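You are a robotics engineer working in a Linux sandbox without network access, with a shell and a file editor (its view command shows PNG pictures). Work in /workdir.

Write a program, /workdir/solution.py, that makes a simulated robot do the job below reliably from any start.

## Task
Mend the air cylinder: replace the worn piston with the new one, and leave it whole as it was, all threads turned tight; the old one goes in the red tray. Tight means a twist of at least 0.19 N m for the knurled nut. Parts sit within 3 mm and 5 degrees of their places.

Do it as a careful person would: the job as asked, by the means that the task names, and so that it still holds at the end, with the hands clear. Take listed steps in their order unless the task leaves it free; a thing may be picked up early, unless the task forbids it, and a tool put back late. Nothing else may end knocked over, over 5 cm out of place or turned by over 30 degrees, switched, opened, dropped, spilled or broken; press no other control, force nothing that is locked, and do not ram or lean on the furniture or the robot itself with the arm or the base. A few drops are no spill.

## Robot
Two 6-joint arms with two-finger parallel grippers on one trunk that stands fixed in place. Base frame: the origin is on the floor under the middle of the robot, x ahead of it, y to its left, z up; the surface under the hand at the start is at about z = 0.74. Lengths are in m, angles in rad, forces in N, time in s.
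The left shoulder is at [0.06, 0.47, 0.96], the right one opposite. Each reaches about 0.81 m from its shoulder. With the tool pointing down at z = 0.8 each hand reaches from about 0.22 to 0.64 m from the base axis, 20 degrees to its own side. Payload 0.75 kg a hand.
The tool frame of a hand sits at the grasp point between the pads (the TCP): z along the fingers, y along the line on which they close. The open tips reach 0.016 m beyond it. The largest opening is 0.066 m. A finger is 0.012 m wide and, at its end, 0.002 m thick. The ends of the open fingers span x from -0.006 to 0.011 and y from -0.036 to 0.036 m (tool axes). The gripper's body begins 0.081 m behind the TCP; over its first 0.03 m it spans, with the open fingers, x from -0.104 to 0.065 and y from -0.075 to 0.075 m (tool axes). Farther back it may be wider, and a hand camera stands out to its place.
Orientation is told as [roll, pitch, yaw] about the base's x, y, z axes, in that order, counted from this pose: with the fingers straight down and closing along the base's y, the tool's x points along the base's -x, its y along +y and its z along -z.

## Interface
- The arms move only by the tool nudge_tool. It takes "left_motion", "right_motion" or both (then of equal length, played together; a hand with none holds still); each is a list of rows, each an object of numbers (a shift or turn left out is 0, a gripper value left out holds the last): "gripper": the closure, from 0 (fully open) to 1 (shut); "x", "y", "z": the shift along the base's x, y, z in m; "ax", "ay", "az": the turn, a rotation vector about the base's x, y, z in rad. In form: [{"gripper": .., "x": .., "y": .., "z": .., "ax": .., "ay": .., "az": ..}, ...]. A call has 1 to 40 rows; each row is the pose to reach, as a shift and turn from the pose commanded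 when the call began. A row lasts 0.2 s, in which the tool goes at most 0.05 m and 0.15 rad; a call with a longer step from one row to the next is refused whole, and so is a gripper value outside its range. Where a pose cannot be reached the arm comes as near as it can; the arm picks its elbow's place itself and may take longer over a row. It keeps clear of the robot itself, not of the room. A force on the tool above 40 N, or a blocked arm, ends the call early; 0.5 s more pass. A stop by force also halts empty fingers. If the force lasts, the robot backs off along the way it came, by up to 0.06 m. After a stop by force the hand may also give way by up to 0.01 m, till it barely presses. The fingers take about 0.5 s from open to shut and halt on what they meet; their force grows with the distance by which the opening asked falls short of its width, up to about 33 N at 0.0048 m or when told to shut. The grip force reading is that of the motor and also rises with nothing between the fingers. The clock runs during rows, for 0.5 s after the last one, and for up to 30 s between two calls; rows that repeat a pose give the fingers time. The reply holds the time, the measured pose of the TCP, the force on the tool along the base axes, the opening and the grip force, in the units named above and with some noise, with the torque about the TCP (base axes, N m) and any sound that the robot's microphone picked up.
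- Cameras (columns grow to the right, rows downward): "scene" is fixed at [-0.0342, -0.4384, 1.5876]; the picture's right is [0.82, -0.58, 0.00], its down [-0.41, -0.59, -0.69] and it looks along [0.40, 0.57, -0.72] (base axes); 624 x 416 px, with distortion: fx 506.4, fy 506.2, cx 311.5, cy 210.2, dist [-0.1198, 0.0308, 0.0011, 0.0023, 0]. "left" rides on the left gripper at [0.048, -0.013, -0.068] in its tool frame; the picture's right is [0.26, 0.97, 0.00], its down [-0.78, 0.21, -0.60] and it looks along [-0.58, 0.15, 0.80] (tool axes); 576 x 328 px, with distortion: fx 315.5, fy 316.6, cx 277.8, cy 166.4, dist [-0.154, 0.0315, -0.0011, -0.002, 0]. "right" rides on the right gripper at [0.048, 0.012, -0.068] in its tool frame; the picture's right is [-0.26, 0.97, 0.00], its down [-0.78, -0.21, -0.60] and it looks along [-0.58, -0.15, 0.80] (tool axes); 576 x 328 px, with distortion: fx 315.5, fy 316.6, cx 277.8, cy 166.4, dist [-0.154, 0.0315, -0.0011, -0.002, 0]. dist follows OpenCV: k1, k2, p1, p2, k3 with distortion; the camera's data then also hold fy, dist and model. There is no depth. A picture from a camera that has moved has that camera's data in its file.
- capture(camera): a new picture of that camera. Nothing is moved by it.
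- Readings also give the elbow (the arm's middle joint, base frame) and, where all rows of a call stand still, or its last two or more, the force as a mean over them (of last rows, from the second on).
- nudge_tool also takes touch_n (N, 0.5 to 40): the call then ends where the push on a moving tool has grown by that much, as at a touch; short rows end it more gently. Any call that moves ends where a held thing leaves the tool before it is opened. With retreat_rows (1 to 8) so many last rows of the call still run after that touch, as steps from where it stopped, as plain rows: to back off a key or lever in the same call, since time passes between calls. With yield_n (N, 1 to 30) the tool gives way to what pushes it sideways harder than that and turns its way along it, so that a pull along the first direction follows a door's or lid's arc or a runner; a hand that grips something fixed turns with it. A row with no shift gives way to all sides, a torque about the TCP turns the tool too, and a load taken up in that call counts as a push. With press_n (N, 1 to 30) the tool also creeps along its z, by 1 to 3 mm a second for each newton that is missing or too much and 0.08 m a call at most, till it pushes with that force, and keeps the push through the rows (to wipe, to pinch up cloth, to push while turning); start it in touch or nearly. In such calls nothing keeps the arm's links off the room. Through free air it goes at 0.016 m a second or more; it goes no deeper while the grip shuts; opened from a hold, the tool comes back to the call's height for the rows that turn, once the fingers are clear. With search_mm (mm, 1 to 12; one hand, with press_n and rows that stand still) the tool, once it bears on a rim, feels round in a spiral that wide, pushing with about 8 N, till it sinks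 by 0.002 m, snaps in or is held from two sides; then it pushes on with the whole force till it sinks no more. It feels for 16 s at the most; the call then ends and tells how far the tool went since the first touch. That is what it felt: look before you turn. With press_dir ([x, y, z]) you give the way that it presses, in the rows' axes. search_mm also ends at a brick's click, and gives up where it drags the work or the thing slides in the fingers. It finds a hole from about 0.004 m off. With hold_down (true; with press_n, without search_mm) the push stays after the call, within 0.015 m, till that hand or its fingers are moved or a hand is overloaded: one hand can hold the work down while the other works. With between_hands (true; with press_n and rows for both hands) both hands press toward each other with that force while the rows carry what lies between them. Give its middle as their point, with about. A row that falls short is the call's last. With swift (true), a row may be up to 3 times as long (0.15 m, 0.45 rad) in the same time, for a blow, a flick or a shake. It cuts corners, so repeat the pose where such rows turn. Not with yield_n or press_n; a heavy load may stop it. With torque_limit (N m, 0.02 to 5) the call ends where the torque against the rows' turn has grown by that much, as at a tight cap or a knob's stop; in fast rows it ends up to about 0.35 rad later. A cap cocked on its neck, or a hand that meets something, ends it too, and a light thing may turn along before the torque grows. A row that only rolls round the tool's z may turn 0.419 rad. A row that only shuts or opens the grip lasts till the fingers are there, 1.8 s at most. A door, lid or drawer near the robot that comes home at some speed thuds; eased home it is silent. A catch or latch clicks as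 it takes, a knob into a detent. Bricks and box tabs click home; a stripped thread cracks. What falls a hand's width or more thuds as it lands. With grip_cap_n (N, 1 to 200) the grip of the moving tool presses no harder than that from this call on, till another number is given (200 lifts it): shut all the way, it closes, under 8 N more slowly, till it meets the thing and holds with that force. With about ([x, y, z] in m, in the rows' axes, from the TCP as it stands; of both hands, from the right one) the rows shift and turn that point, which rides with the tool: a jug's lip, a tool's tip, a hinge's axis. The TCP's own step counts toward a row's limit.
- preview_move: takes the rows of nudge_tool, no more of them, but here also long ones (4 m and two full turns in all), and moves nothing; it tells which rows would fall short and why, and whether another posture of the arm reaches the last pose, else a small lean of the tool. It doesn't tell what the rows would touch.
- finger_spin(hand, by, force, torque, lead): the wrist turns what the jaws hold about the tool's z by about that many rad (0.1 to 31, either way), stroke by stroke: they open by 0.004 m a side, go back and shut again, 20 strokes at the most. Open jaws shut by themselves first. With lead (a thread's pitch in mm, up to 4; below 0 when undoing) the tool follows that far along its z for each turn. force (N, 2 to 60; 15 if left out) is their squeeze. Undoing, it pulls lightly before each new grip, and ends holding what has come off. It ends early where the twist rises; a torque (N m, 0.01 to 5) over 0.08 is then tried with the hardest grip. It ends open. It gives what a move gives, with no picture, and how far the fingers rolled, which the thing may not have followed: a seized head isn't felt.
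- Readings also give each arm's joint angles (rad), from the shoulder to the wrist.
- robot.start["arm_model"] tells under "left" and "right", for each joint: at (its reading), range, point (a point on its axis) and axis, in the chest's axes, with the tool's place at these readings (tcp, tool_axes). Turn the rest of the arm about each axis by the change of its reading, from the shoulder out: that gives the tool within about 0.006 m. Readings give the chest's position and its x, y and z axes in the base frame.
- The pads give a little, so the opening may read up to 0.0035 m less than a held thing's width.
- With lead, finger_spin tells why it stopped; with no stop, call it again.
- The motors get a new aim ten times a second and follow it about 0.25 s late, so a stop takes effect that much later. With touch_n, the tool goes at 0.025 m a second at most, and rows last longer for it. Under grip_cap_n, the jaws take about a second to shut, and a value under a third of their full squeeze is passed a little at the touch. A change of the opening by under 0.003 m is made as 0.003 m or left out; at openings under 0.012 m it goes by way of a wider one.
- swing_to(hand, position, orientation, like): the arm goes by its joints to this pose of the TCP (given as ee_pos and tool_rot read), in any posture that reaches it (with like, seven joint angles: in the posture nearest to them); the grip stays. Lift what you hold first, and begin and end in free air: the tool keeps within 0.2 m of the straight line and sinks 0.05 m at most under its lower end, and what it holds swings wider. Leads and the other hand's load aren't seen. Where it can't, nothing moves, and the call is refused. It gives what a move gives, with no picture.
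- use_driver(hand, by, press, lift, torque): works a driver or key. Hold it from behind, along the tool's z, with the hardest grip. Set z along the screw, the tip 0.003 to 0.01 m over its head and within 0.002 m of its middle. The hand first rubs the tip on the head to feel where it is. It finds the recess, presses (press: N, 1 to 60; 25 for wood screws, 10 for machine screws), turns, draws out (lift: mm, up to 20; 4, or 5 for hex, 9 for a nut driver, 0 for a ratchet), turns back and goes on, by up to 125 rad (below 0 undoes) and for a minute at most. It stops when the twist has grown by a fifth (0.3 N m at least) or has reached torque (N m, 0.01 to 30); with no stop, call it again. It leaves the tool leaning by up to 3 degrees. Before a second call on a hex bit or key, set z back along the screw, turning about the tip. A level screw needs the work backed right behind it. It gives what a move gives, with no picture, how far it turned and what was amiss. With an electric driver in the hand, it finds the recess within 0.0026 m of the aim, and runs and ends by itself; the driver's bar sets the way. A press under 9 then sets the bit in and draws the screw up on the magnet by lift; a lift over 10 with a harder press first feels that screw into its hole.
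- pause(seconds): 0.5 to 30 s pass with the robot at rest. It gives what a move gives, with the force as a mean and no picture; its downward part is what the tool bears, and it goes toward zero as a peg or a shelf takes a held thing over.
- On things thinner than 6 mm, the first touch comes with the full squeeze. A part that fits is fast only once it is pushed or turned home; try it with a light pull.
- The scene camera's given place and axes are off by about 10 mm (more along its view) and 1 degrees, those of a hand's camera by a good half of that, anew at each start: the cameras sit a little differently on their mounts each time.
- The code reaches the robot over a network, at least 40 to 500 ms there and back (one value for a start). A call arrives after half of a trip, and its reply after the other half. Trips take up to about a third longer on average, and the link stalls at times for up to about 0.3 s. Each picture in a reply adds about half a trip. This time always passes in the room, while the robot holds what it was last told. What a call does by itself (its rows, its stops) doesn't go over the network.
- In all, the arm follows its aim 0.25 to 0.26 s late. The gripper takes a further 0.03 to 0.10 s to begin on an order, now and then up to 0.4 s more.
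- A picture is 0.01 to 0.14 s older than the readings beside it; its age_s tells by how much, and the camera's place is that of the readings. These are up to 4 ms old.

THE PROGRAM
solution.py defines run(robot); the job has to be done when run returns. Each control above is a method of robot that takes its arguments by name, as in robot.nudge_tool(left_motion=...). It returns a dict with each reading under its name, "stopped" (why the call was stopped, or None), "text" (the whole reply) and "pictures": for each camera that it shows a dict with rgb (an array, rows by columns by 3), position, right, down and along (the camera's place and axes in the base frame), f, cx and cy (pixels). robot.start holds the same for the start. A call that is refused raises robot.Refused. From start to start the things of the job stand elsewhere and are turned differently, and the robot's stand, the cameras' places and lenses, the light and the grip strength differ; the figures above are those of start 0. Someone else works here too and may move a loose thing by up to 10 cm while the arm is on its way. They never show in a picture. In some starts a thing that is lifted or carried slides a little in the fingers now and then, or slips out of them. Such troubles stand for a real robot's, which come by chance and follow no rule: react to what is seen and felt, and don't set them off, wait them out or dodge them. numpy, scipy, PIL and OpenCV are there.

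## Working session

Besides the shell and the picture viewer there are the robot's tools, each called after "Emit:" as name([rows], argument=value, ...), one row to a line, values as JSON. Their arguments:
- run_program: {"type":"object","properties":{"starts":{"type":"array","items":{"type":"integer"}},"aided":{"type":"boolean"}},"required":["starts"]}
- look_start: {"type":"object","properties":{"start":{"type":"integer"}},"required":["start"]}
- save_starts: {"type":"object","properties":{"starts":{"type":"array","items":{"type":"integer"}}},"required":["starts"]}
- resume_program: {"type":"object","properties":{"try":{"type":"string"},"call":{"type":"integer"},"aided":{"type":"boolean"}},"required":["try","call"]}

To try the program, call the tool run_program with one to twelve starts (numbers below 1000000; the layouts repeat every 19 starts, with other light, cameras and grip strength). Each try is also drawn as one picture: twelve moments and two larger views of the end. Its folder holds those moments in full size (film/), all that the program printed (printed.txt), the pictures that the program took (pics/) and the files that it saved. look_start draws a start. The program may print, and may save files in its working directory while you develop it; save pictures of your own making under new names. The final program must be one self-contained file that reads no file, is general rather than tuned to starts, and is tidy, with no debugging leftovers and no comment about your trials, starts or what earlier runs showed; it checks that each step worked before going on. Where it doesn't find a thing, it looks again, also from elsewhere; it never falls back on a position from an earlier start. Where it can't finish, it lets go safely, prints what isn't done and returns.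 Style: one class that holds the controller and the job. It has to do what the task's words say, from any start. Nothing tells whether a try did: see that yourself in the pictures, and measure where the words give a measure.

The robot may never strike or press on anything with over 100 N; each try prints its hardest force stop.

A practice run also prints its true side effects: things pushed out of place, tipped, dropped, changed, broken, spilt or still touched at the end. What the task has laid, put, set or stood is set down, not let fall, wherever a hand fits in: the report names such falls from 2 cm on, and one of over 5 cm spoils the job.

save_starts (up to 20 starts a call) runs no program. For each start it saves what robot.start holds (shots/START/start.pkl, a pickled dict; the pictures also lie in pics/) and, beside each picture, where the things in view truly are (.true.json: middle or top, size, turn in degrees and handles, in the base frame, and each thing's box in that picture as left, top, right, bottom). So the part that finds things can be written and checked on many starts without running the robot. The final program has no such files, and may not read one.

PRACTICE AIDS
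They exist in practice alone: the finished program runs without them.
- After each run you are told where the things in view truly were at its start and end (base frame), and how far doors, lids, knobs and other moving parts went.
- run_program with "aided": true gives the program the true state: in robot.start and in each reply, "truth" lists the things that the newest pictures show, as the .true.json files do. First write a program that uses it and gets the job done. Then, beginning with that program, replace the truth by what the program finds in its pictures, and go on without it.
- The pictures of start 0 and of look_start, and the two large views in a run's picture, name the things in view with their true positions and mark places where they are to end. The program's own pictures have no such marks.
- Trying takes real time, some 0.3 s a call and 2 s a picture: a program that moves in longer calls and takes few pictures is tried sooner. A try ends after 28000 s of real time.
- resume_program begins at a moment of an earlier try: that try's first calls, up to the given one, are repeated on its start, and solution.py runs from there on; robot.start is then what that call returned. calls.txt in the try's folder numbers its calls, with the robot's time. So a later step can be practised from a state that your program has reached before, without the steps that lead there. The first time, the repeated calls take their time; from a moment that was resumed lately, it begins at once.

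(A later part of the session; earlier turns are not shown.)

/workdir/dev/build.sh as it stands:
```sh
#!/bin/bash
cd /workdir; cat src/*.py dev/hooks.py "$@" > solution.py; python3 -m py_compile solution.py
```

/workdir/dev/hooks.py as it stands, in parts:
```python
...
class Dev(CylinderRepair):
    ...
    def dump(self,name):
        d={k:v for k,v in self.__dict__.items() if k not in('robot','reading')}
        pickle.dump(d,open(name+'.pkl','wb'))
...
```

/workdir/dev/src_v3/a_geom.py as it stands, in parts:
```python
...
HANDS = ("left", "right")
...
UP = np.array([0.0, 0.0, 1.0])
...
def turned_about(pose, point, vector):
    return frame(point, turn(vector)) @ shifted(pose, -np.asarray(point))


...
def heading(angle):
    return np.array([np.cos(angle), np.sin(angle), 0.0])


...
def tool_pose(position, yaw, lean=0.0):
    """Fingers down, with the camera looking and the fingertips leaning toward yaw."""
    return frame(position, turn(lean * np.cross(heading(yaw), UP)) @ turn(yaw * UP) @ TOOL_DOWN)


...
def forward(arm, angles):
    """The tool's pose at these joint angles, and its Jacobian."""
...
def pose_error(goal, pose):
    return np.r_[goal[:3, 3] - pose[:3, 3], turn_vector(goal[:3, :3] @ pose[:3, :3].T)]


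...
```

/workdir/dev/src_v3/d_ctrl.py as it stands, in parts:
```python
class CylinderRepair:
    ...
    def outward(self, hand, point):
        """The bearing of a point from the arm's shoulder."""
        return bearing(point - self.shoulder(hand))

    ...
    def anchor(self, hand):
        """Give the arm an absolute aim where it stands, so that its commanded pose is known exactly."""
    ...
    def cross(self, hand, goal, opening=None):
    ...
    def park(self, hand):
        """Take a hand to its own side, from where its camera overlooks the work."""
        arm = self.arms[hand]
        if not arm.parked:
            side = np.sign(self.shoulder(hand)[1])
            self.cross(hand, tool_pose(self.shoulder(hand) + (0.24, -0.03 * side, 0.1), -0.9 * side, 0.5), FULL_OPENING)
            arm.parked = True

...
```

```bash
cd /workdir; for s in 10 11 13 15 17 18; do echo "--- $s"; grep '^==\|^!!' runs/027_start$s/dev.log | cut -c1-220 | head -26; done
```

```text
--- 10
== #0 t=0.0 finding the parts cpu 1
== #47 t=94.4 taking off the nuts cpu 24
!! #198 t=454.9 nudge_tool | stopped in row 6 (right hand): the held thing left the tool; the commanded pose is now the measured one
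!! RECOVER the nut slipped out of the fingers | persist attempt put_aside set_down set_down move follow follow send
!! #237 t=569.1 nudge_tool | left hand out of reach, approached as far as the arm can: row 33 (row 33: the arm would meet the robot's body; short by 0.006 m and 0.0 rad)
!! #278 t=669.9 nudge_tool | right hand out of reach, approached as far as the arm can: row 34 (row 34: the arm would meet the robot's body; short by 0.017 m and 0.0 rad)
!! RECOVER the fingers missed the nut | persist attempt pick
!! #285 t=681.8 nudge_tool | right hand out of reach, approached as far as the arm can: row 4 (row 4: the arm would meet the robot's body; short by 0.013 m and 0.0 rad)
!! #296 t=726.1 nudge_tool | right hand out of reach, approached as far as the arm can: row 15 (row 15: the arm would meet the robot's body; short by 0.02 m and 0.0 rad)
!! #298 t=728.4 nudge_tool | right hand out of reach, approached as far as the arm can: row 7 (row 7: the arm would meet the robot's body; short by 0.005 m and 0.0 rad)
!! REFUSED nudge_tool the robot refused a call: row 1 steps farther than a row can; nothing moved
!! RECOVER the robot refused a call: row 1 steps farther than a row can; nothing moved | persist attempt put_aside set_down set_down release release rise rise move follow follow send call call
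!! #314 t=763.0 nudge_tool | right hand out of reach, approached as far as the arm can: row 22 (row 22: the arm would meet the robot's body; short by 0.019 m and 0.0 rad)
!! #316 t=767.0 nudge_tool | right hand out of reach, approached as far as the arm can: row 8 (row 8: the arm would meet the robot's body; short by 0.017 m and 0.017 rad)
!! RECOVER the fingers missed the nut | persist attempt pick
!! #321 t=774.1 nudge_tool | right hand out of reach, approached as far as the arm can: row 4 (row 4: the arm would meet the robot's body; short by 0.016 m and 0.017 rad)
!! #323 t=777.6 nudge_tool | right hand out of reach, approached as far as the arm can: row 5 (row 5: the arm would meet the robot's body; short by 0.009 m and 0.017 rad)
!! RECOVER the fingers missed the nut | persist attempt pick
!! #328 t=784.8 nudge_tool | right hand out of reach, approached as far as the arm can: row 4 (row 4: the arm would meet the robot's body; short by 0.015 m and 0.0 rad)
!! #330 t=788.0 nudge_tool | right hand out of reach, approached as far as the arm can: row 4 (row 4: the arm would meet the robot's body; short by 0.01 m and 0.017 rad)
!! RECOVER the fingers missed the nut | persist attempt pick
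!! #335 t=795.9 nudge_tool | right hand out of reach, approached as far as the arm can: row 4 (row 4: the arm would meet the robot's body; short by 0.019 m and 0.0 rad)
!! #337 t=799.5 nudge_tool | right hand out of reach, approached as far as the arm can: row 5 (row 5: the arm would meet the robot's body; short by 0.009 m and 0.017 rad)
!! RECOVER the fingers missed the nut | persist attempt pick
!! #342 t=807.4 nudge_tool | right hand out of reach, approached as far as the arm can: row 4 (row 4: the arm would meet the robot's body; short by 0.019 m and 0.0 rad)
!! #344 t=810.6 nudge_tool | right hand out of reach, approached as far as the arm can: row 5 (row 5: the arm would meet the robot's body; short by 0.008 m and 0.052 rad)
--- 11
== #0 t=0.0 finding the parts cpu 1
== #46 t=102.8 taking off the nuts cpu 29
== #238 t=584.1 lifting off the head cpu 52
== #258 t=620.2 putting the worn piston in the tray cpu 54
== #289 t=674.5 fitting the new piston cpu 57
!! #299 t=692.8 nudge_tool | stopped in row 5 (left hand): the held thing left the tool; the commanded pose is now the measured one
!! RECOVER the new piston slipped out of the fingers | persist attempt put_aside set_down set_down travel cross rise rise move follow follow send
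!! RECOVER the new piston is not to be found | persist attempt locate locate
!! REFUSED nudge_tool the robot refused a call: row 1 steps farther than a row can; nothing moved
!! RECOVER the robot refused a call: row 1 steps farther than a row can; nothing moved | persist attempt locate locate <genexpr> sweep travel park cross rise rise move follow follow send call call
!! REFUSED nudge_tool the robot refused a call: row 1 steps farther than a row can; nothing moved
!! RECOVER the robot refused a call: row 1 steps farther than a row can; nothing moved | persist attempt locate locate <genexpr> sweep travel cross rise rise move follow follow send call call
!! REFUSED nudge_tool the robot refused a call: row 1 steps farther than a row can; nothing moved
!! RECOVER the robot refused a call: row 1 steps farther than a row can; nothing moved | persist attempt locate locate <genexpr> sweep travel cross rise rise move follow follow send call call
!! REFUSED nudge_tool the robot refused a call: row 1 steps farther than a row can; nothing moved
!! RECOVER the robot refused a call: row 1 steps farther than a row can; nothing moved | persist attempt locate locate <genexpr> sweep travel cross rise rise move follow follow send call call
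!! REFUSED nudge_tool the robot refused a call: row 1 steps farther than a row can; nothing moved
!! RECOVER the robot refused a call: row 1 steps farther than a row can; nothing moved | persist attempt locate locate <genexpr> sweep travel cross rise rise move follow follow send call call
!! REFUSED nudge_tool the robot refused a call: row 1 steps farther than a row can; nothing moved
!! RECOVER the robot refused a call: row 1 steps farther than a row can; nothing moved | persist attempt locate locate <genexpr> sweep travel cross rise rise move follow follow send call call
!! REFUSED nudge_tool the robot refused a call: row 1 steps farther than a row can; nothing moved
!! RECOVER the robot refused a call: row 1 steps farther than a row can; nothing moved | persist attempt locate locate <genexpr> sweep travel cross rise rise move follow follow send call call
!! REFUSED nudge_tool the robot refused a call: row 1 steps farther than a row can; nothing moved
!! RECOVER the robot refused a call: row 1 steps farther than a row can; nothing moved | persist attempt locate locate <genexpr> sweep travel cross rise rise move follow follow send call call
!! #414 t=976.9 nudge_tool | stopped in row 10 (right hand): the force on the tool passed its limit at 40 N (the readings are from after the stop); the commanded pose is now the measured one
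!! RECOVER the right arm was held up | persist attempt locate locate travel cross move follow follow
--- 13
== #0 t=0.0 finding the parts cpu 1
== #46 t=107.4 taking off the nuts cpu 26
!! #189 t=493.5 nudge_tool | heard: thud / stopped in row 16 (right hand): the held thing left the tool; the commanded pose is now the measured one
!! RECOVER the nut slipped out of the fingers | persist attempt put_aside set_down set_down travel cross move follow follow send
== #257 t=652.0 lifting off the head cpu 48
== #276 t=690.5 putting the worn piston in the tray cpu 50
== #306 t=750.7 fitting the new piston cpu 53
!! RECOVER the new piston is not to be found | persist attempt locate locate
!! RECOVER the new piston is not to be found | persist attempt locate locate
!! RECOVER the new piston is not to be found | persist attempt locate locate
!! RECOVER the new piston is not to be found | persist attempt locate locate
!! RECOVER the new piston is not to be found | persist attempt locate locate
!! RECOVER the new piston is not to be found | persist attempt locate locate
!! RECOVER the new piston is not to be found | persist attempt locate locate
!! RECOVER the new piston is not to be found | persist attempt locate locate
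!! RECOVER the new piston is not to be found | persist attempt locate locate
!! RECOVER the new piston is not to be found | persist attempt locate locate
!! RECOVER the new piston is not to be found | persist attempt locate locate
!! RECOVER the new piston is not to be found | persist attempt locate locate
!! RECOVER the new piston is not to be found | run g fit_piston fit bring persist
--- 15
== #0 t=0.0 finding the parts cpu 1
== #47 t=113.5 taking off the nuts cpu 26
!! #142 t=385.4 nudge_tool | heard: thud / stopped in row 9 (right hand): the held thing left the tool; the commanded pose is now the measured one
!! RECOVER the nut slipped out of the fingers | persist attempt put_aside set_down set_down travel cross move follow follow send
!! #159 t=424.8 nudge_tool | heard: thud / stopped in row 10 (right hand): the held thing left the tool; the commanded pose is now the measured one
!! RECOVER the nut slipped out of the fingers | persist attempt put_aside set_down set_down travel cross rise rise move follow follow send
!! #172 t=461.2 nudge_tool | right hand out of reach, approached as far as the arm can: row 30 (row 30: the arm would meet the robot's body; short by 0.008 m and 0.0 rad)
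!! REFUSED nudge_tool the robot refused a call: row 1 steps farther than a row can; nothing moved
!! RECOVER the robot refused a call: row 1 steps farther than a row can; nothing moved | persist attempt locate locate travel park cross rise rise move follow follow send call call
!! #201 t=561.5 nudge_tool | left hand out of reach, approached as far as the arm can: row 11 (row 11: the arm would meet the robot's body; short by 0.008 m and 0.0 rad)
!! #203 t=564.1 nudge_tool | left hand out of reach, approached as far as the arm can: row 4 (row 4: the arm would meet the robot's body; short by 0.003 m and 0.0 rad)
!! REFUSED nudge_tool the robot refused a call: row 1 steps farther than a row can; nothing moved
!! RECOVER the robot refused a call: row 1 steps farther than a row can; nothing moved | persist attempt put_aside set_down set_down release release rise rise move follow follow send call call
!! #225 t=627.6 nudge_tool | right hand out of reach, approached as far as the arm can: row 32 (row 32: the arm would meet the robot's body; short by 0.017 m and 0.0 rad)
!! RECOVER the nut is not to be found | persist attempt locate locate
!! RECOVER a pose is out of the right arm's reach | persist attempt locate locate travel cross solve
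!! RECOVER a pose is out of the right arm's reach | persist attempt locate locate travel cross solve
!! RECOVER a pose is out of the right arm's reach | persist attempt locate locate travel cross solve
!! RECOVER a pose is out of the right arm's reach | persist attempt locate locate travel cross solve
!! RECOVER a pose is out of the right arm's reach | persist attempt locate locate travel cross solve
!! RECOVER a pose is out of the right arm's reach | persist attempt locate locate travel cross solve
!! RECOVER a pose is out of the right arm's reach | persist attempt locate locate travel cross solve
!! RECOVER a pose is out of the right arm's reach | run g remove_nuts take_off bring persist
--- 17
== #0 t=0.0 finding the parts cpu 1
== #46 t=98.2 taking off the nuts cpu 29
== #234 t=568.3 lifting off the head cpu 57
== #253 t=603.5 putting the worn piston in the tray cpu 59
== #305 t=682.9 fitting the new piston cpu 65
!! #330 t=771.4 nudge_tool | stopped in row 27 (right hand): the force on the tool passed its limit at 54 N (the readings are from after the stop); the commanded pose is now the measured one
!! RECOVER the right arm was held up | persist attempt locate locate travel cross move follow follow
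!! #335 t=778.6 nudge_tool | stopped in row 6 (right hand): the force on the tool passed its limit at 40 N (the readings are from after the stop); the commanded pose is now the measured one
!! RECOVER the right arm was held up | persist attempt locate locate travel cross move follow follow
!! RECOVER the new piston is not to be found | persist attempt locate locate
!! RECOVER the new piston is not to be found | persist attempt locate locate
!! #459 t=1237.2 nudge_tool | right hand out of reach, approached as far as the arm can: row 15 (row 15: the arm would meet the robot's body; short by 0.014 m and 0.0 rad)
!! REFUSED nudge_tool the robot refused a call: row 1 steps farther than a row can; nothing moved
!! RECOVER the robot refused a call: row 1 steps farther than a row can; nothing moved | persist attempt locate locate <genexpr> sweep travel cross rise rise move follow follow send call call
!! #465 t=1269.0 nudge_tool | right hand out of reach, approached as far as the arm can: row 4 (row 4: the arm would meet the robot's body; short by 0.018 m and 0.0 rad)
!! REFUSED nudge_tool the robot refused a call: row 1 steps farther than a row can; nothing moved
!! RECOVER the robot refused a call: row 1 steps farther than a row can; nothing moved | persist attempt locate locate <genexpr> sweep travel cross rise rise move follow follow send call call
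!! #471 t=1299.0 nudge_tool | right hand out of reach, approached as far as the arm can: row 4 (row 4: the arm would meet the robot's body; short by 0.017 m and 0.0 rad)
!! REFUSED nudge_tool the robot refused a call: row 1 steps farther than a row can; nothing moved
!! RECOVER the robot refused a call: row 1 steps farther than a row can; nothing moved | persist attempt locate locate <genexpr> sweep travel cross rise rise move follow follow send call call
!! #477 t=1326.3 nudge_tool | right hand out of reach, approached as far as the arm can: row 4 (row 4: the arm would meet the robot's body; short by 0.015 m and 0.0 rad)
!! REFUSED nudge_tool the robot refused a call: row 1 steps farther than a row can; nothing moved
!! RECOVER the robot refused a call: row 1 steps farther than a row can; nothing moved | persist attempt locate locate <genexpr> sweep travel cross rise rise move follow follow send call call
!! #483 t=1353.3 nudge_tool | right hand out of reach, approached as far as the arm can: row 4 (row 4: the arm would meet the robot's body; short by 0.019 m and 0.0 rad)
!! REFUSED nudge_tool the robot refused a call: row 1 steps farther than a row can; nothing moved
!! RECOVER the robot refused a call: row 1 steps farther than a row can; nothing moved | persist attempt locate locate <genexpr> sweep travel cross rise rise move follow follow send call call
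--- 18
== #0 t=0.0 finding the parts cpu 1
== #47 t=103.4 taking off the nuts cpu 27
== #244 t=608.5 lifting off the head cpu 46
== #263 t=645.1 putting the worn piston in the tray cpu 49
== #316 t=732.8 fitting the new piston cpu 54
!! #386 t=990.2 nudge_tool | stopped in row 40 (right hand): the force on the tool passed its limit at 57 N (the readings are from after the stop); the commanded pose is now the measured one
!! RECOVER the right arm was held up | persist attempt locate locate travel cross move follow follow
!! #391 t=997.9 nudge_tool | stopped in row 6 (right hand): the force on the tool passed its limit at 40 N (the readings are from after the stop); the commanded pose is now the measured one
!! RECOVER the right arm was held up | persist attempt locate locate travel cross move follow follow
!! #440 t=1171.9 nudge_tool | left hand out of reach, approached as far as the arm can: row 38 (row 38: the arm would meet the robot's body; short by 0.004 m and 0.0 rad)
!! RECOVER the new piston is not to be found | persist attempt locate locate
!! RECOVER the new piston is not to be found | persist attempt locate locate
!! #557 t=1786.0 nudge_tool | left hand out of reach, approached as far as the arm can: row 38 (row 38: the arm would meet the robot's body; short by 0.004 m and 0.0 rad)
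!! RECOVER the new piston is not to be found | persist attempt locate locate
!! #623 t=2105.7 nudge_tool | left hand out of reach, approached as far as the arm can: row 38 (row 38: the arm would meet the robot's body; short by 0.005 m and 0.0 rad)
!! RECOVER the new piston is not to be found | persist attempt locate locate
!! RECOVER the new piston is not to be found | persist attempt locate locate
!! RECOVER the new piston is not to be found | persist attempt locate locate
!! RECOVER the new piston is not to be found | persist attempt locate locate
!! RECOVER the new piston is not to be found | persist attempt locate locate
!! RECOVER the new piston is not to be found | persist attempt locate locate
!! RECOVER the new piston is not to be found | run g fit_piston fit bring persist
```

```bash
cd /workdir; cat dev/lib.py; echo; grep -n "" runs/027_start3/dev.log | sed -n '/running on the nuts/,$p' | cut -c1-200 | head -80
```

```text
import pickle,glob,sys,time
exec(''.join(open(f).read() for f in sorted(glob.glob('/workdir/src/*.py'))))
np.set_printoptions(precision=4,suppress=True,linewidth=220)
def mm(v): return np.round(np.asarray(v)*1e3,1)
def loadcap(run,n):
    f=glob.glob('/workdir/runs/%s/caps/%04d_*.pkl'%(run,n))[0]
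    d=pickle.load(open(f,'rb')); im=cv2.imread(f[:-3]+'png')[...,::-1].astype(np.float32)
    v=Record(**d); v.image=np.ascontiguousarray(im); v.maps=None
    v.free=np.unpackbits(d['free'])[:im.shape[0]*im.shape[1]].reshape(im.shape[:2]).copy()
    return v
def loadjob(run,k):
    s=CylinderRepair.__new__(CylinderRepair); s.__dict__.update(pickle.load(open('/workdir/runs/%s/%s.pkl'%(run,k if isinstance(k,str) else 's%d'%k),'rb')))
    refresh(s)
    return s
def overlay(view,items,name=None,sc=2):
    im=cv2.resize((255*(view.image.clip(0,255)/255.)**.75).astype(np.uint8),None,fx=sc,fy=sc,interpolation=cv2.INTER_CUBIC)
    for (shapes,pose),col in zip(items,((0,255,0),(255,0,255),(0,255,255),(255,255,0))*3):
        e=visible_edges(view,shapes,pose,[i for i in items if i[0] is not shapes])
        for p in project(view,apply(pose,e[:,:3])): cv2.circle(im,tuple(np.round((p+.5)*sc-.5).astype(int).tolist()),1,col,-1)
    if name: cv2.imwrite(name,im[...,::-1])
    return im
def grid(ims,cols,name):
    h=max(i.shape[0] for i in ims); w=max(i.shape[1] for i in ims)
    out=np.zeros((h*((len(ims)+cols-1)//cols),w*cols,3),np.uint8)
    for k,i in enumerate(ims): out[k//cols*h:k//cols*h+i.shape[0],k%cols*w:k%cols*w+i.shape[1]]=i
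    cv2.imwrite(name,out[...,::-1])
def refresh(s):
    for p in s.parts:
        fresh=make_part(p.name,{'nut':NUT,'head':HEAD}.get(p.name,PISTON),p.seat[:3,3])
        vars(p).update({k:v for k,v in vars(fresh).items() if k not in('pose','seated','dropped') or not hasattr(p,k)})
    s.reserved=[(q,p) if isinstance(p,np.ndarray) else (p,q) for p,q in s.reserved]
    s.reserved=[((HEAD if len(q)>2 or (isinstance(q[0],tuple) and q[0][0]>.05) else PISTON)['shapes'],p) for q,p in s.reserved]
    for a in s.arms.values(): a.limits[0,2]=STRAIGHT_ELBOW

161:== #378 t=860.0 running on the nuts cpu 68
162: #383 near nut [(0.85, 53), (0.46, 37), (0.31, 26), (0.44, 27)] [-126.8  -59.3  -97.8] err [-1.8  1.7 -0.3] tilt 0.1/0
163: #383 located nut right lean 0.00 home
164:  #386 r rise 0.030 pos 0.1 -0.6 27.7 | tilt 0.00 q7 -2.07 | lag 1 -6 -3 0 5 0 | F -0.5 -0.7 -1.5 Mz 0.0 | open 0.0238 32.9
165:  #387 grip nut 0.58 36 13 contact [ 2.4 -0.   6.8] axis [-0.012 -0.005] at [-126.9  -59.3  -68.7] err [-1.   1.8  0.8] tilt 0.6/0 F [-0.5, -0.7, -1.5]
166:  #392 grip nut 0.77 48 7 contact [ 2.3 -0.   7. ] axis [-0.026 -0.006] at [-38.7 -37.6  31.1] err [-0.6  0.5  0.6] tilt 0.8/1 F [1.6, 1.2, 0.2]
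167:  #392 sight right True 0.74 276 -0.2 0.3 0.8 0.3 1.5 1.1
168:  pass_rim 0.014 0.007500000000000001
169:  #394 r rim 5 part [-0.2  0.2  7.8] pos -0.2 0.2 1.3 | tilt 0.03 q7 0.03 | lag 0 4 3 -1 -3 -1 | F -1.0 -1.5 7.8 Mz 0.05 | open 0.0237 32.4
170:  #398 r stroke 2.9 h=6.3 pos -0.2 0.5 23.7 | tilt 0.01 q7 2.89 | lag 0 8 0 -3 -1 10 | F -2.0 -2.8 3.1 Mz 0.0 | open 0.0233 32.7
171:  #402 r stroke 2.9 h=5.2 pos -0.2 0.6 22.0 | tilt 0.00 q7 2.89 | lag 0 1 -1 -1 6 7 | F 1.7 1.0 1.3 Mz -0.02 | open 0.0234 33.2
172:  #406 r stroke 2.9 h=4.0 pos -0.2 0.5 23.1 | tilt 0.00 q7 2.89 | lag 0 4 2 -1 0 11 | F 0.0 -0.6 -1.0 Mz 0.05 | open 0.0233 32.9
173:  #410 r stroke 2.9 h=2.9 pos -0.7 -0.5 22.7 | tilt 0.00 q7 2.89 | lag 0 5 -1 -2 -2 7 | F -1.2 -0.9 0.1 Mz 0.07 | open 0.0235 32.8
174:  #414 r stroke 2.9 h=1.7 pos -0.3 0.4 21.8 | tilt 0.00 q7 2.89 | lag 0 3 -2 -4 4 11 | F 1.5 1.0 -0.7 Mz 0.01 | open 0.0233 33.2
175:  #418 r stroke 2.9 h=0.6 pos -0.2 0.3 21.9 | tilt 0.00 q7 2.89 | lag 0 2 1 -2 1 12 | F 1.4 0.9 1.3 Mz 0.04 | open 0.0233 32.8
176:  #424 sight right True 0.77 313 -0.1 0.3 0.7 0.2 1.8 1.2
177: #424 near nut [(0.9, 56), (0.9, 56), (0.9, 56), (0.34, 21), (0.39, 24)] [-38.3 -37.6  -0.1] err [-0.3  0.4 -0.6] tilt 0.2/0
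178: #424 located nut right lean 0.00 [-38.4 -37.6   0.6]
179: #431 near nut [(0.9, 56), (0.38, 30), (0.35, 29), (0.48, 30)] [-102.9   90.9  -97.8] err [ 1.1  1.9 -0.3] tilt 0.1/0
180: #431 located nut left lean 0.05 home
181:  #434 l rise 0.030 pos 0.6 0.4 27.7 | tilt 0.05 q7 0.54 | lag 0 -9 1 3 2 1 | F 1.0 -2.0 -1.1 Mz 0.0 | open 0.0239 32.8
182:  #435 grip nut 0.81 50 7 contact [ 3.4 -0.1  6.6] axis [-0.085  0.003] at [-101.8   91.8  -69.3] err [0.2 1.5 0.2] tilt 2.2/0 F [1.0, -2.0, -1.1]
183:  #439 grip nut 0.77 48 7 contact [ 3.4 -0.1  6.5] axis [-0.084  0.004] at [37.7 38.1 30.9] err [-0.3 -0.9  0.4] tilt 0.2/2 F [0.0, -0.2, -0.1]
184:  #439 sight left False 0.78 53 -0.1 0.1 0.7 0.6 4.6 3.7
185:  pass_rim 0.014 0.007500000000000001
186:  #441 l rim 5 part [-0.8  0.1  8.4] pos -0.8 0.2 1.9 | tilt 0.09 q7 0.02 | lag 0 12 -12 -1 5 2 | F -4.4 4.8 -2.5 Mz -0.03 | open 0.0239 32.7
187:  #445 l stroke 2.9 h=6.3 pos 0.6 -0.5 26.1 | tilt 0.05 q7 2.89 | lag 0 0 22 0 -15 12 | F -3.3 2.9 2.8 Mz 0.0 | open 0.0231 33.1
188:  #451 l stroke 2.9 h=5.2 pos -0.8 0.3 20.9 | tilt 0.05 q7 2.89 | lag 0 -9 0 -2 0 11 | F -1.2 0.9 -4.8 Mz 0.04 | open 0.0231 32.9
189:  #455 l stroke 2.9 h=4.0 pos -0.6 0.5 22.8 | tilt 0.05 q7 2.89 | lag 0 -6 6 -2 -6 7 | F 0.3 0.1 0.2 Mz -0.01 | open 0.0231 32.3
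190:  #460 l stroke 2.9 h=2.9 pos -0.7 0.4 18.4 | tilt 0.05 q7 2.89 | lag 0 1 -11 -2 10 14 | F 2.6 -3.7 -1.0 Mz 0.06 | open 0.0231 33.2
191:  #464 l stroke 2.9 h=1.7 pos -0.0 0.0 23.4 | tilt 0.05 q7 2.89 | lag 0 -4 4 -1 -1 9 | F 1.6 -0.1 -0.6 Mz 0.04 | open 0.0231 32.9
192:  #468 l stroke 2.9 h=0.6 pos -0.4 0.3 23.4 | tilt 0.05 q7 2.89 | lag 1 0 -4 -4 2 7 | F -0.8 0.3 -0.1 Mz 0.05 | open 0.0233 33.3
193:  #474 sight left False 0.74 45 -0.1 0.0 0.2 -0.3 3.3 0.1
194: #474 near nut [(0.94, 58), (0.92, 57), (0.92, 57), (0.45, 28), (0.34, 21)] [38.3 37.6  0.7] err [ 0.3 -0.4  0.2] tilt 0.1/0
195: #474 located nut left lean 0.05 [38.4 37.6  0.6]
196: #479 near nut [(0.79, 48), (0.43, 30), (0.34, 28), (0.44, 28)] [-27.2 140.  -97.3] err [1.8 1.  0.2] tilt 0.1/0
197: #479 located nut left lean 0.00 home
198:  #485 l rise 0.030 pos -0.3 0.4 27.4 | tilt 0.01 q7 -2.07 | lag 0 -8 -1 0 3 -1 | F 1.0 -1.0 -1.0 Mz 0.0 | open 0.0233 33.1
199:  #486 grip nut 0.64 38 13 contact [ 3.6 -0.2  6.1] axis [0.011 0.   ] at [-27.6 140.6 -69.6] err [1.4 0.5 0.9] tilt 0.9/0 F [1.0, -1.0, -1.0]
200:  #491 grip nut 0.78 46 7 contact [ 3.3 -0.   6.3] axis [-0.03  -0.001] at [-37.6  37.1  31.2] err [0.6 0.7 1.7] tilt 2.5/1 F [2.6, -2.4, -0.5]
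201:  #491 sight left True 0.86 276 0.2 0.0 1.4 -0.7 4.4 0.5
202:  pass_rim 0.014 0.007500000000000001
203:  #493 l rim 4 part [-0.5  0.5  8.1] pos -0.5 0.4 1.6 | tilt 0.03 q7 0.02 | lag -1 5 2 1 -6 4 | F -0.3 1.6 1.4 Mz 0.01 | open 0.0233 32.9
204:  #497 l stroke 2.9 h=6.3 pos 0.2 -0.2 26.0 | tilt 0.00 q7 2.89 | lag 0 9 5 2 -9 8 | F -3.1 3.7 6.5 Mz 0.02 | open 0.0239 33.0
205:  #501 l stroke 2.9 h=5.2 pos 0.1 -0.3 25.1 | tilt 0.00 q7 2.89 | lag 0 7 -2 0 4 9 | F 0.0 -1.3 5.4 Mz 0.04 | open 0.0239 32.5
206:  #505 l stroke 2.9 h=4.0 pos 0.2 -0.4 21.4 | tilt 0.00 q7 2.89 | lag -1 1 1 2 3 6 | F 1.7 -3.1 1.1 Mz 0.0 | open 0.0238 32.8
207:  #509 l stroke 2.9 h=2.9 pos -0.5 0.1 22.8 | tilt 0.00 q7 2.89 | lag 0 8 -7 0 6 6 | F -0.4 0.3 0.2 Mz 0.0 | open 0.0238 33.7
208:  #513 l stroke 2.9 h=1.7 pos -0.6 0.2 20.5 | tilt 0.00 q7 2.89 | lag -2 0 0 3 0 6 | F -0.3 0.1 2.0 Mz -0.01 | open 0.0237 32.8
209:  #517 l stroke 2.9 h=0.6 pos 0.6 -0.2 22.4 | tilt 0.00 q7 2.89 | lag 0 5 -2 2 6 9 | F -0.4 -0.8 6.1 Mz 0.02 | open 0.0234 32.8
210:  #523 sight left True 0.91 338 0.2 -0.1 -0.2 -1.2 3.4 -0.8
211: #523 near nut [(0.87, 53), (0.87, 53), (0.89, 54), (0.39, 24), (0.41, 25)] [-37.9  38.5   0.8] err [0.1 0.5 0.3] tilt 0.1/0
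212: #523 located nut left lean 0.00 [-37.6  38.4   0.6]
213:!! RECOVER a pose is out of the right arm's reach | persist attempt locate locate travel cross solve
214:!! RECOVER a pose is out of the right arm's reach | persist attempt locate locate travel cross solve
215:!! RECOVER a pose is out of the right arm's reach | persist attempt locate locate travel cross solve
216:!! RECOVER a pose is out of the right arm's reach | persist attempt locate locate travel cross solve
217:!! RECOVER a pose is out of the right arm's reach | persist attempt locate locate travel cross solve
218:!! RECOVER a pose is out of the right arm's reach | persist attempt locate locate travel cross solve
219:!! RECOVER a pose is out of the right arm's reach | persist attempt locate locate travel cross solve
220:!! RECOVER a pose is out of the right arm's reach | persist attempt locate locate travel cross solve
221:!! RECOVER a pose is out of the right arm's reach | persist attempt locate locate travel cross solve
222:!! RECOVER a pose is out of the right arm's reach | persist attempt locate locate travel cross solve
223:!! RECOVER a pose is out of the right arm's reach | persist attempt locate locate travel cross solve
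224:!! RECOVER a pose is out of the right arm's reach | persist attempt locate locate travel cross solve
225:!! RECOVER a pose is out of the right arm's reach | run g fit_nuts fit bring persist
226:END 527 1212.0
```

```bash
cd /workdir; sed -n '/#189 /,$p' runs/027_start10/dev.log | cut -c1-210 | head -70
```

```text
  #189 r rise 0.030 pos -0.7 -0.9 27.3 | tilt 0.00 q7 -2.89 | lag 0 -3 -10 0 6 0 | F -1.5 -0.4 -1.9 Mz -0.01 | open 0.0234 32.9
  #190 grip nut 0.77 47 13 contact [-1.4 -0.2  5. ] axis [ 0.016 -0.   ] at [-40.   35.9  49.3] err [ 0.1 -0.   0.8] tilt 1.0/1 F [-1.5, -0.4, -1.9]
 #192 scan scene new piston [(0.91, 220)] [-103.7  162.1  -98.1] err [-0.5 -0.9  0.4] tilt 0.2/0
 #192 set_down nut [-128.9   59.8  -98. ]
  #197 grip nut 0.67 41 13 contact [-1.4 -0.2  5. ] axis [ 0.022 -0.009] at [-129.7   59.9  -61.6] err [ 0.4 -0.1  0.9] tilt 0.7/0 F [-1.2, -1.3, -0.6]
!! #198 t=454.9 nudge_tool | stopped in row 6 (right hand): the held thing left the tool; the commanded pose is now the measured one
!! RECOVER the nut slipped out of the fingers | persist attempt put_aside set_down set_down move follow follow send
 #207 near nut [(0.13, 8), (0.27, 21), (0.1, 8), (0.2, 15)] None NONE err [ 0.4 35.8 12.3] tilt 0.4/90
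 #207 scan right nut [(0.47, 34), (0.62, 40)] None 
 #211 scan right nut [(0.58, 34), (0.51, 39)] None 
 #213 scan scene nut [(0.53, 27), (0.97, 31)] [-130.7   96.   -85.8] err [ 6.5 68.8  0.2] tilt 90.0/90
 #217 near nut [(0.17, 11), (0.28, 22), (0.12, 8), (0.38, 28)] None NONE err [ 6.5 68.8  0.2] tilt 90.0/90
 #217 scan right nut [(0.51, 18), (0.69, 43)] [-185.    70.7  -85.8] err [-52.3  53.3   0.2] tilt 90.0/90
 #222 near nut [(0.19, 12), (0.55, 42), (0.15, 10), (0.19, 11)] None NONE err [-52.3  53.3   0.2] tilt 90.0/90
 #222 scan right nut [(0.3, 22), (0.58, 45)] None 
 #222 scan left nut [(0.57, 27), (0.5, 30)] None 
 #227 scan right nut [(0.46, 28), (0.41, 21)] None 
 #234 scan left nut [(0.5, 12), (0.76, 45)] [-131.9  168.6  -85.8] err [-11.4 143.6   0.2] tilt 90.3/90
!! #237 t=569.1 nudge_tool | left hand out of reach, approached as far as the arm can: row 33 (row 33: the arm would meet the robot's body; short by 0.006 m and 0.0 rad)
 #238 near nut [(0.39, 17), (0.37, 18), (0.36, 13), (0.55, 27)] None NONE err [-11.4 143.6   0.2] tilt 90.3/90
 #238 scan left nut [(0.48, 36), (0.5, 10)] None 
 #243 scan left nut [(0.44, 25), (0.49, 35)] None 
 #250 scan right nut [(0.56, 33), (0.58, 41)] None 
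 #253 scan right nut [(0.54, 31), (0.0, 0)] None 
 #256 scan right nut [(0.53, 31), (0.88, 66)] [-138.    28.1  -85.8] err [-1.   0.5  0.2] tilt 90.1/90
 #260 near nut [(0.41, 25), (0.74, 55), (0.39, 32), (0.51, 32)] [-137.2   27.5  -85.6] err [-0.1 -0.1  0.4] tilt 89.9/90
 #260 located nut right lean 0.00 [-138.    28.1  -85.8]
  #263 r rise 0.032 pos 0.6 -0.1 29.8 | tilt 0.06 q7 -1.86 | lag 1 -6 -1 0 4 3 | F 0.4 0.2 -1.0 Mz 0.0 | open 0.0234 32.8
  #264 grip nut 0.69 48 13 contact [ 3.2 -0.2  5.3] axis [0.999 0.008] at [-135.7   29.5  -54.2] err [ 0.4 -0.1  1.1] tilt 88.3/89 F [0.4, 0.2, -1.0]
 #266 scan scene new piston [(0.91, 219)] [-103.7  162.1  -98.1] err [-0.4 -0.8  0.4] tilt 0.3/0
 #266 set_down nut [-128.9   59.8  -98. ]
  #271 grip nut 0.71 50 13 contact [ 3.  -0.2  5.8] axis [0.999 0.008] at [-119.2   65.3  -51.2] err [ 0.5 -0.2  0.8] tilt 89.9/91 F [-0.7, -1.6, 0.1]
  #272 r release z=0.7 tip 1.58 pos 282.5 -47.9 759.0 | tilt 0.06 q7 0.50 | lag 0 9 -1 2 0 -5 | F -0.4 -1.7 4.9 Mz 0.02 | open 0.0232 33.1
!! #278 t=669.9 nudge_tool | right hand out of reach, approached as far as the arm can: row 34 (row 34: the arm would meet the robot's body; short by 0.017 m and 0.0 rad)
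 #279 near nut [(0.44, 12), (0.85, 34), (0.35, 22), (0.64, 27)] [-120.5   66.8  -85.5] err [-0.8 -0.5  0.5] tilt 90.0/90
 #279 located nut right lean 0.00 [-118.7   66.2  -85. ]
!! RECOVER the fingers missed the nut | persist attempt pick
!! #285 t=681.8 nudge_tool | right hand out of reach, approached as far as the arm can: row 4 (row 4: the arm would meet the robot's body; short by 0.013 m and 0.0 rad)
 #286 near nut [(0.31, 19), (0.84, 47), (0.27, 21), (0.51, 28)] [-118.1   65.8  -85.4] err [ 0.6 -0.5  0.6] tilt 90.0/90
 #286 located nut right lean 0.00 [-120.5   66.8  -85.5]
  #289 r rise 0.032 pos 2.2 -0.7 32.6 | tilt 0.72 q7 1.97 | lag 8 1 16 -87 4 106 | F 0.7 -0.3 -1.1 Mz -0.03 | open 0.0234 33.1
  #290 grip nut 0.79 48 7 contact [10.7 -0.1  6.9] axis [ 0.752 -0.002] at [-116.3   64.8  -52.3] err [-0.6 -0.5  0.7] tilt 89.8/89 F [0.7, -0.3, -1.1]
 #292 scan scene new piston [(0.91, 220)] [-103.9  162.   -98.3] err [-0.4 -0.9  0.2] tilt 0.4/0
 #292 set_down nut [-128.9   59.8  -98. ]
!! #296 t=726.1 nudge_tool | right hand out of reach, approached as far as the arm can: row 15 (row 15: the arm would meet the robot's body; short by 0.02 m and 0.0 rad)
  #297 grip nut 0.80 49 7 contact [10.6 -0.1  7.5] axis [ 0.741 -0.003] at [-131.6   60.4  -31.5] err [-0.1 -0.6 -0.2] tilt 12.2/12 F [0.4, 1.0, 1.3]
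!! #298 t=728.4 nudge_tool | right hand out of reach, approached as far as the arm can: row 7 (row 7: the arm would meet the robot's body; short by 0.005 m and 0.0 rad)
  #298 r release z=65.1 tip 0.21 pos 267.4 -46.9 817.7 | tilt 0.63 q7 -1.03 | lag -2 138 -13 -29 -123 80 | F -0.3 0.8 1.0 Mz -0.06 | open 0.0234 33.3
!! REFUSED nudge_tool the robot refused a call: row 1 steps farther than a row can; nothing moved
!! RECOVER the robot refused a call: row 1 steps farther than a row can; nothing moved | persist attempt put_aside set_down set_down release release rise rise move follow follow send call call
 #307 near nut [(0.26, 6), (0.55, 42), (0.3, 11), (0.35, 8)] None NONE err [ 5.7 54.9 63. ] tilt 11.9/90
 #307 scan right nut [(0.77, 48)] [-166.6   92.7  -98.3] err [ 0.4 -1.2  0.2] tilt 0.2/180
 #311 near nut [(0.6, 37), (0.49, 38), (0.7, 59), (0.48, 30)] [-166.7   94.4  -80.5] err [0.3 0.4 1. ] tilt 179.9/180
!! #314 t=763.0 nudge_tool | right hand out of reach, approached as far as the arm can: row 22 (row 22: the arm would meet the robot's body; short by 0.019 m and 0.0 rad)
 #315 near nut [(0.56, 34), (0.47, 37), (0.73, 61), (0.48, 33)] [-166.4   93.9  -81.4] err [ 0.6 -0.1  0.1] tilt 180.0/180
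 #315 located nut right lean 0.00 [-166.7   94.4  -80.5]
!! #316 t=767.0 nudge_tool | right hand out of reach, approached as far as the arm can: row 8 (row 8: the arm would meet the robot's body; short by 0.017 m and 0.017 rad)
!! RECOVER the fingers missed the nut | persist attempt pick
!! #321 t=774.1 nudge_tool | right hand out of reach, approached as far as the arm can: row 4 (row 4: the arm would meet the robot's body; short by 0.016 m and 0.017 rad)
 #322 near nut [(0.67, 40), (0.37, 29), (0.7, 57), (0.46, 31)] [-166.3   93.9  -81.3] err [ 0.7 -0.1  0.2] tilt 180.0/180
 #322 located nut right lean 0.00 [-166.4   93.9  -81.4]
!! #323 t=777.6 nudge_tool | right hand out of reach, approached as far as the arm can: row 5 (row 5: the arm would meet the robot's body; short by 0.009 m and 0.017 rad)
!! RECOVER the fingers missed the nut | persist attempt pick
!! #328 t=784.8 nudge_tool | right hand out of reach, approached as far as the arm can: row 4 (row 4: the arm would meet the robot's body; short by 0.015 m and 0.0 rad)
 #329 near nut [(0.62, 37), (0.35, 27), (0.7, 57), (0.43, 29)] [-166.5   93.8  -81.3] err [ 0.5 -0.1  0.2] tilt 179.8/180
 #329 located nut right lean 0.00 [-166.3   93.9  -81.3]
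!! #330 t=788.0 nudge_tool | right hand out of reach, approached as far as the arm can: row 4 (row 4: the arm would meet the robot's body; short by 0.01 m and 0.017 rad)
!! RECOVER the fingers missed the nut | persist attempt pick
!! #335 t=795.9 nudge_tool | right hand out of reach, approached as far as the arm can: row 4 (row 4: the arm would meet the robot's body; short by 0.019 m and 0.0 rad)
 #336 near nut [(0.56, 34), (0.35, 27), (0.71, 59), (0.5, 34)] [-166.5   94.2  -81.4] err [0.5 0.2 0.1] tilt 180.0/180
```

```bash
cd /workdir; cat > dev/x30.py <<'EOF'
def run(robot):
    j=Dev(robot); out=[]
    for h in HANDS: j.anchor(h)
    h='right'; arm=j.arms[h]
    origin=forward(arm,arm.command)[0]
    def row(p):
        return dict(zip(("x","y","z","ax","ay","az"),pose_error(p,origin).tolist()))
    for yaw,lean in ((0,0),(0,.7),(1.5,0),(3,0)):
        rows=[row(tool_pose((x,-0.05,0.77),yaw,lean)) for x in np.arange(.36,.05,-.02)]
        r=robot.preview_move(right_motion=rows)
        print(yaw,lean,{k:v for k,v in r.items() if k not in('pictures',)})
    print(robot.start['arm_model'])
    print(robot.start.keys())
EOF
dev/build.sh dev/x30.py
```

```text
(no output)
```

Emit:
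run_program(starts=[0], aided=true)

```text
start 0: the program ran to its end; ended at 2 s after 6 calls; force stops 0; side effects: none; picture: runs/028_start0/film.png
truly, at the start (base frame, m): new piston middle [0.231, 0.255, 0.802], turned -117.0 degrees; cylinder head middle [0.326, -0.01, 0.839], turned -90.0 degrees; knurled nut middle [0.288, 0.028, 0.846], turned -90.0 degrees; knurled nut middle [0.364, 0.028, 0.846], turned -90.0 degrees; knurled nut middle [0.288, -0.048, 0.846], turned -90.0 degrees; knurled nut middle [0.364, -0.048, 0.846], turned -90.0 degrees; worn piston middle [0.326, -0.01, 0.832], turned -90.0 degrees; red tray top [0.376, 0.187, 0.744], turned -95.0 degrees; red tray middle [0.376, 0.187, 0.755], turned -95.0 degrees; cylinder leaflet middle [0.635, -0.053, 0.873], turned -79.0 degrees; black plug middle [0.412, 0.365, 0.746], turned -90.0 degrees; black lead middle [0.288, 0.39, 0.743]; black plug middle [0.412, 0.415, 0.746], turned -90.0 degrees; black plug middle [0.412, 0.465, 0.746], turned -90.0 degrees; black lead middle [0.288, 0.49, 0.743]; black plug middle [0.412, 0.515, 0.746], turned -90.0 degrees
truly, at the end (base frame, m): new piston middle [0.231, 0.255, 0.802], turned -117.0 degrees; cylinder head middle [0.326, -0.01, 0.839], turned -90.0 degrees; knurled nut middle [0.288, 0.028, 0.846], turned -90.0 degrees; knurled nut middle [0.364, 0.028, 0.846], turned -90.0 degrees; knurled nut middle [0.288, -0.048, 0.846], turned -90.0 degrees; knurled nut middle [0.364, -0.048, 0.846], turned -90.0 degrees; worn piston middle [0.326, -0.01, 0.832], turned -90.0 degrees; red tray top [0.376, 0.187, 0.744], turned -95.0 degrees; red tray middle [0.376, 0.187, 0.755], turned -95.0 degrees; cylinder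 leaflet middle [0.635, -0.053, 0.873], turned -79.0 degrees; black plug middle [0.412, 0.365, 0.746], turned -90.0 degrees; black lead middle [0.288, 0.39, 0.743]; black plug middle [0.412, 0.415, 0.746], turned -90.0 degrees; black plug middle [0.412, 0.465, 0.746], turned -90.0 degrees; black lead middle [0.288, 0.49, 0.743]; black plug middle [0.412, 0.515, 0.746], turned -90.0 degrees
e': [0.412, 0.415, 0.746], 'size': [0.013, 0.013, 0.048], 'yaw': -90.0, 'tilt': 90, 'foot_top_z': [0.74, 0.753]}, {'name': 'black plug', 'centre': [0.412, 0.465, 0.746], 'size': [0.013, 0.013, 0.048], 'yaw': -90.0, 'tilt': 90, 'foot_top_z': [0.74, 0.753]}, {'name': 'black lead', 'centre': [0.288, 0.49, 0.743], 'corners': [[0.39, 0.515, 0.746], [0.2, 0.503, 0.742], [0.201, 0.472, 0.742], [0.39, 0.465, 0.746]], 'top_z': 0.746}, {'name': 'black plug', 'centre': [0.412, 0.515, 0.746], 'size': [0.013, 0.013, 0.048], 'yaw': -90.0, 'tilt': 90, 'foot_top_z': [0.74, 0.753]}]}
{'left': {'at': [0.67597, -0.00768, 0.0, 1.56416, 0.00035, 1.60186, 0.67405], 'range': [[-3.05433, 3.05433], [-1.81514, 1.22173], [0.0, 0.0], [0.03491, 3.10669], [-3.05433, 3.05433], [-1.8326, 2.19911], [-3.05433, 3.05433]], 'point': [[0.06, 0.47, -0.048], [0.06, 0.47, 0.0], [0.06, 0.47, 0.0], [0.1046, 0.4342, 0.3005], [0.2607, 0.3091, 0.3033], [0.3387, 0.2465, 0.3047], [0.3373, 0.2476, 0.2]], 'axis': [[0.0, 0.0, -1.0], [0.6256, 0.7801, 0.0], [0.0, 0.0, 0.0], [0.6256, 0.7801, 0.0], [-0.7801, 0.6255, -0.0143], [0.6256, 0.7801, -0.0004], [0.0134, -0.0102, 0.9999]], 'slides': [False, False, False, False, False, False, False], 'tcp': [0.3361, 0.2486, 0.105], 'tool_axes': [[-0.9999, 0.0011, 0.0126], [0.0012, 0.9999, 0.0102], [-0.0126, 0.0102, -0.9999]]}, 'right': {'at': [0.93445, 0.41347, 0.0, 1.17827, 0.00052, 1.56731, 0.92817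], 'range': [[-3.05433, 3.05433], [-1.81514, 1.22173], [0.0, 0.0], [0.03491, 3.10669], [-3.05433, 3.05433], [-1.8326, 2.19911], [-3.05433, 3.05433]], 'point': [[0.06, -0.47, -0.0481], [0.06, -0.47, 0.0], [0.06, -0.47, 0.0], [0.164, -0.3292, 0.2508], [0.2829, -0.1684, 0.2466], [0.3423, -0.088, 0.2445], [0.3412, -0.0894, 0.1398]], 'axis': [[0.0, 0.0, 1.0], [-0.8042, 0.5943, 0.0], [0.0, 0.0, 0.0], [-0.8042, 0.5943, 0.0], [0.5942, 0.8041, -0.0209], [-0.8042, 0.5943, 0.0005], [-0.0108, -0.0138, -0.9998]], 'slides': [False, False, False, False, False, False, False], 'tcp': [0.3402, -0.0907, 0.0448], 'tool_axes': [[-0.9999, -0.0053, 0.0101], [-0.0055, 0.9999, -0.0137], [-0.01, -0.0138, -0.9999]]}}
dict_keys(['stopped', 'text', 'clock', 'left_ee_pos', 'left_tool_rot', 'left_ft_force', 'left_ft_torque', 'left_opening', 'left_finger_force', 'left_joint angles', 'left_elbow', 'right_ee_pos', 'right_tool_rot', 'right_ft_force', 'right_ft_torque', 'right_opening', 'right_finger_force', 'right_joint angles', 'right_elbow', 'chest position', 'chest axes', 'truth', 'pictures', 'arm_model'])
```

```bash
cd /workdir; head -4 runs/028_start0/printed.txt | sed "s/'truth'.*//" | cut -c1-2500
```

```text
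0 0 {'stopped': None, 'text': "right hand would fall short: row 9, 10, 11, 12, 13, 14, 15, 16 (row 9: the arm would meet the robot's body; short by 0.006 m and 0.0 rad; no clear posture reaches the last pose from here)", 'right hand would fall short': "row 9, 10, 11, 12, 13, 14, 15, 16 (row 9: the arm would meet the robot's body; short by 0.006 m and 0.0 rad; no clear posture reaches the last pose from here)", 
0 0.7 {'stopped': None, 'text': "right hand would fall short: row 6, 7, 8, 9, 10, 11, 12, 13, 14, 15, 16 (row 6: the arm would meet the robot's body; short by 0.022 m and 0.0 rad; no clear posture reaches the last pose from here)", 'right hand would fall short': "row 6, 7, 8, 9, 10, 11, 12, 13, 14, 15, 16 (row 6: the arm would meet the robot's body; short by 0.022 m and 0.0 rad; no clear posture reaches the last pose from here)", 
1.5 0 {'stopped': None, 'text': "right hand would fall short: row 8, 9, 10, 11, 12, 13, 14, 15, 16 (row 8: the arm would meet the robot's body; short by 0.018 m and 0.0 rad; no clear posture reaches the last pose from here)", 'right hand would fall short': "row 8, 9, 10, 11, 12, 13, 14, 15, 16 (row 8: the arm would meet the robot's body; short by 0.018 m and 0.0 rad; no clear posture reaches the last pose from here)", 
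3 0 {'stopped': None, 'text': "right hand would fall short: row 9, 10, 11, 12, 13, 14, 15, 16 (row 9: the arm would meet the robot's body; short by 0.014 m and 0.0 rad; no clear posture reaches the last pose from here)", 'right hand would fall short': "row 9, 10, 11, 12, 13, 14, 15, 16 (row 9: the arm would meet the robot's body; short by 0.014 m and 0.0 rad; no clear posture reaches the last pose from here)", 
```

```bash
cd /workdir; cat > dev/x31.py <<'EOF'
import re
def run(robot):
    j=Dev(robot); out=[]
    rng=np.random.default_rng(int(abs(robot.start['left_ee_pos'][1]*1e4+robot.start['right_ee_pos'][1]*1e7)))
    for h in HANDS: j.anchor(h); j.park(h); j.anchor(h)
    for k in range(260):
        h=HANDS[k%2]; arm=j.arms[h]; side=1 if h=='left' else -1
        origin=forward(arm,arm.command)[0]
        y=side*rng.uniform(-.12,.42); z=rng.choice([.76,.76,.8,.86,.92,1.0]); 
        out_=j.outward(h,np.array([.25,y,z]))
        yaw=out_+rng.uniform(-2.8,2.8); lean=rng.choice([0,rng.uniform(0,.9)]); ld=rng.uniform(-1.6,1.6)
        poses=[turned_about(tool_pose((x,y,z),yaw),np.array([x,y,z]),lean*np.cross(heading(ld),UP)) for x in np.linspace(.38,.08,40)]
        rows=[dict(zip(("x","y","z","ax","ay","az"),pose_error(p,origin).tolist())) for p in poses]
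        try: t=robot.preview_move(**{h+'_motion':rows})['text']
        except robot.Refused as e: t='REF '+str(e)
        out.append((h,np.array(poses),t))
    pickle.dump((out,j.arms),open('probe.pkl','wb'))
EOF
dev/build.sh dev/x31.py
```

```text
(no output)
```

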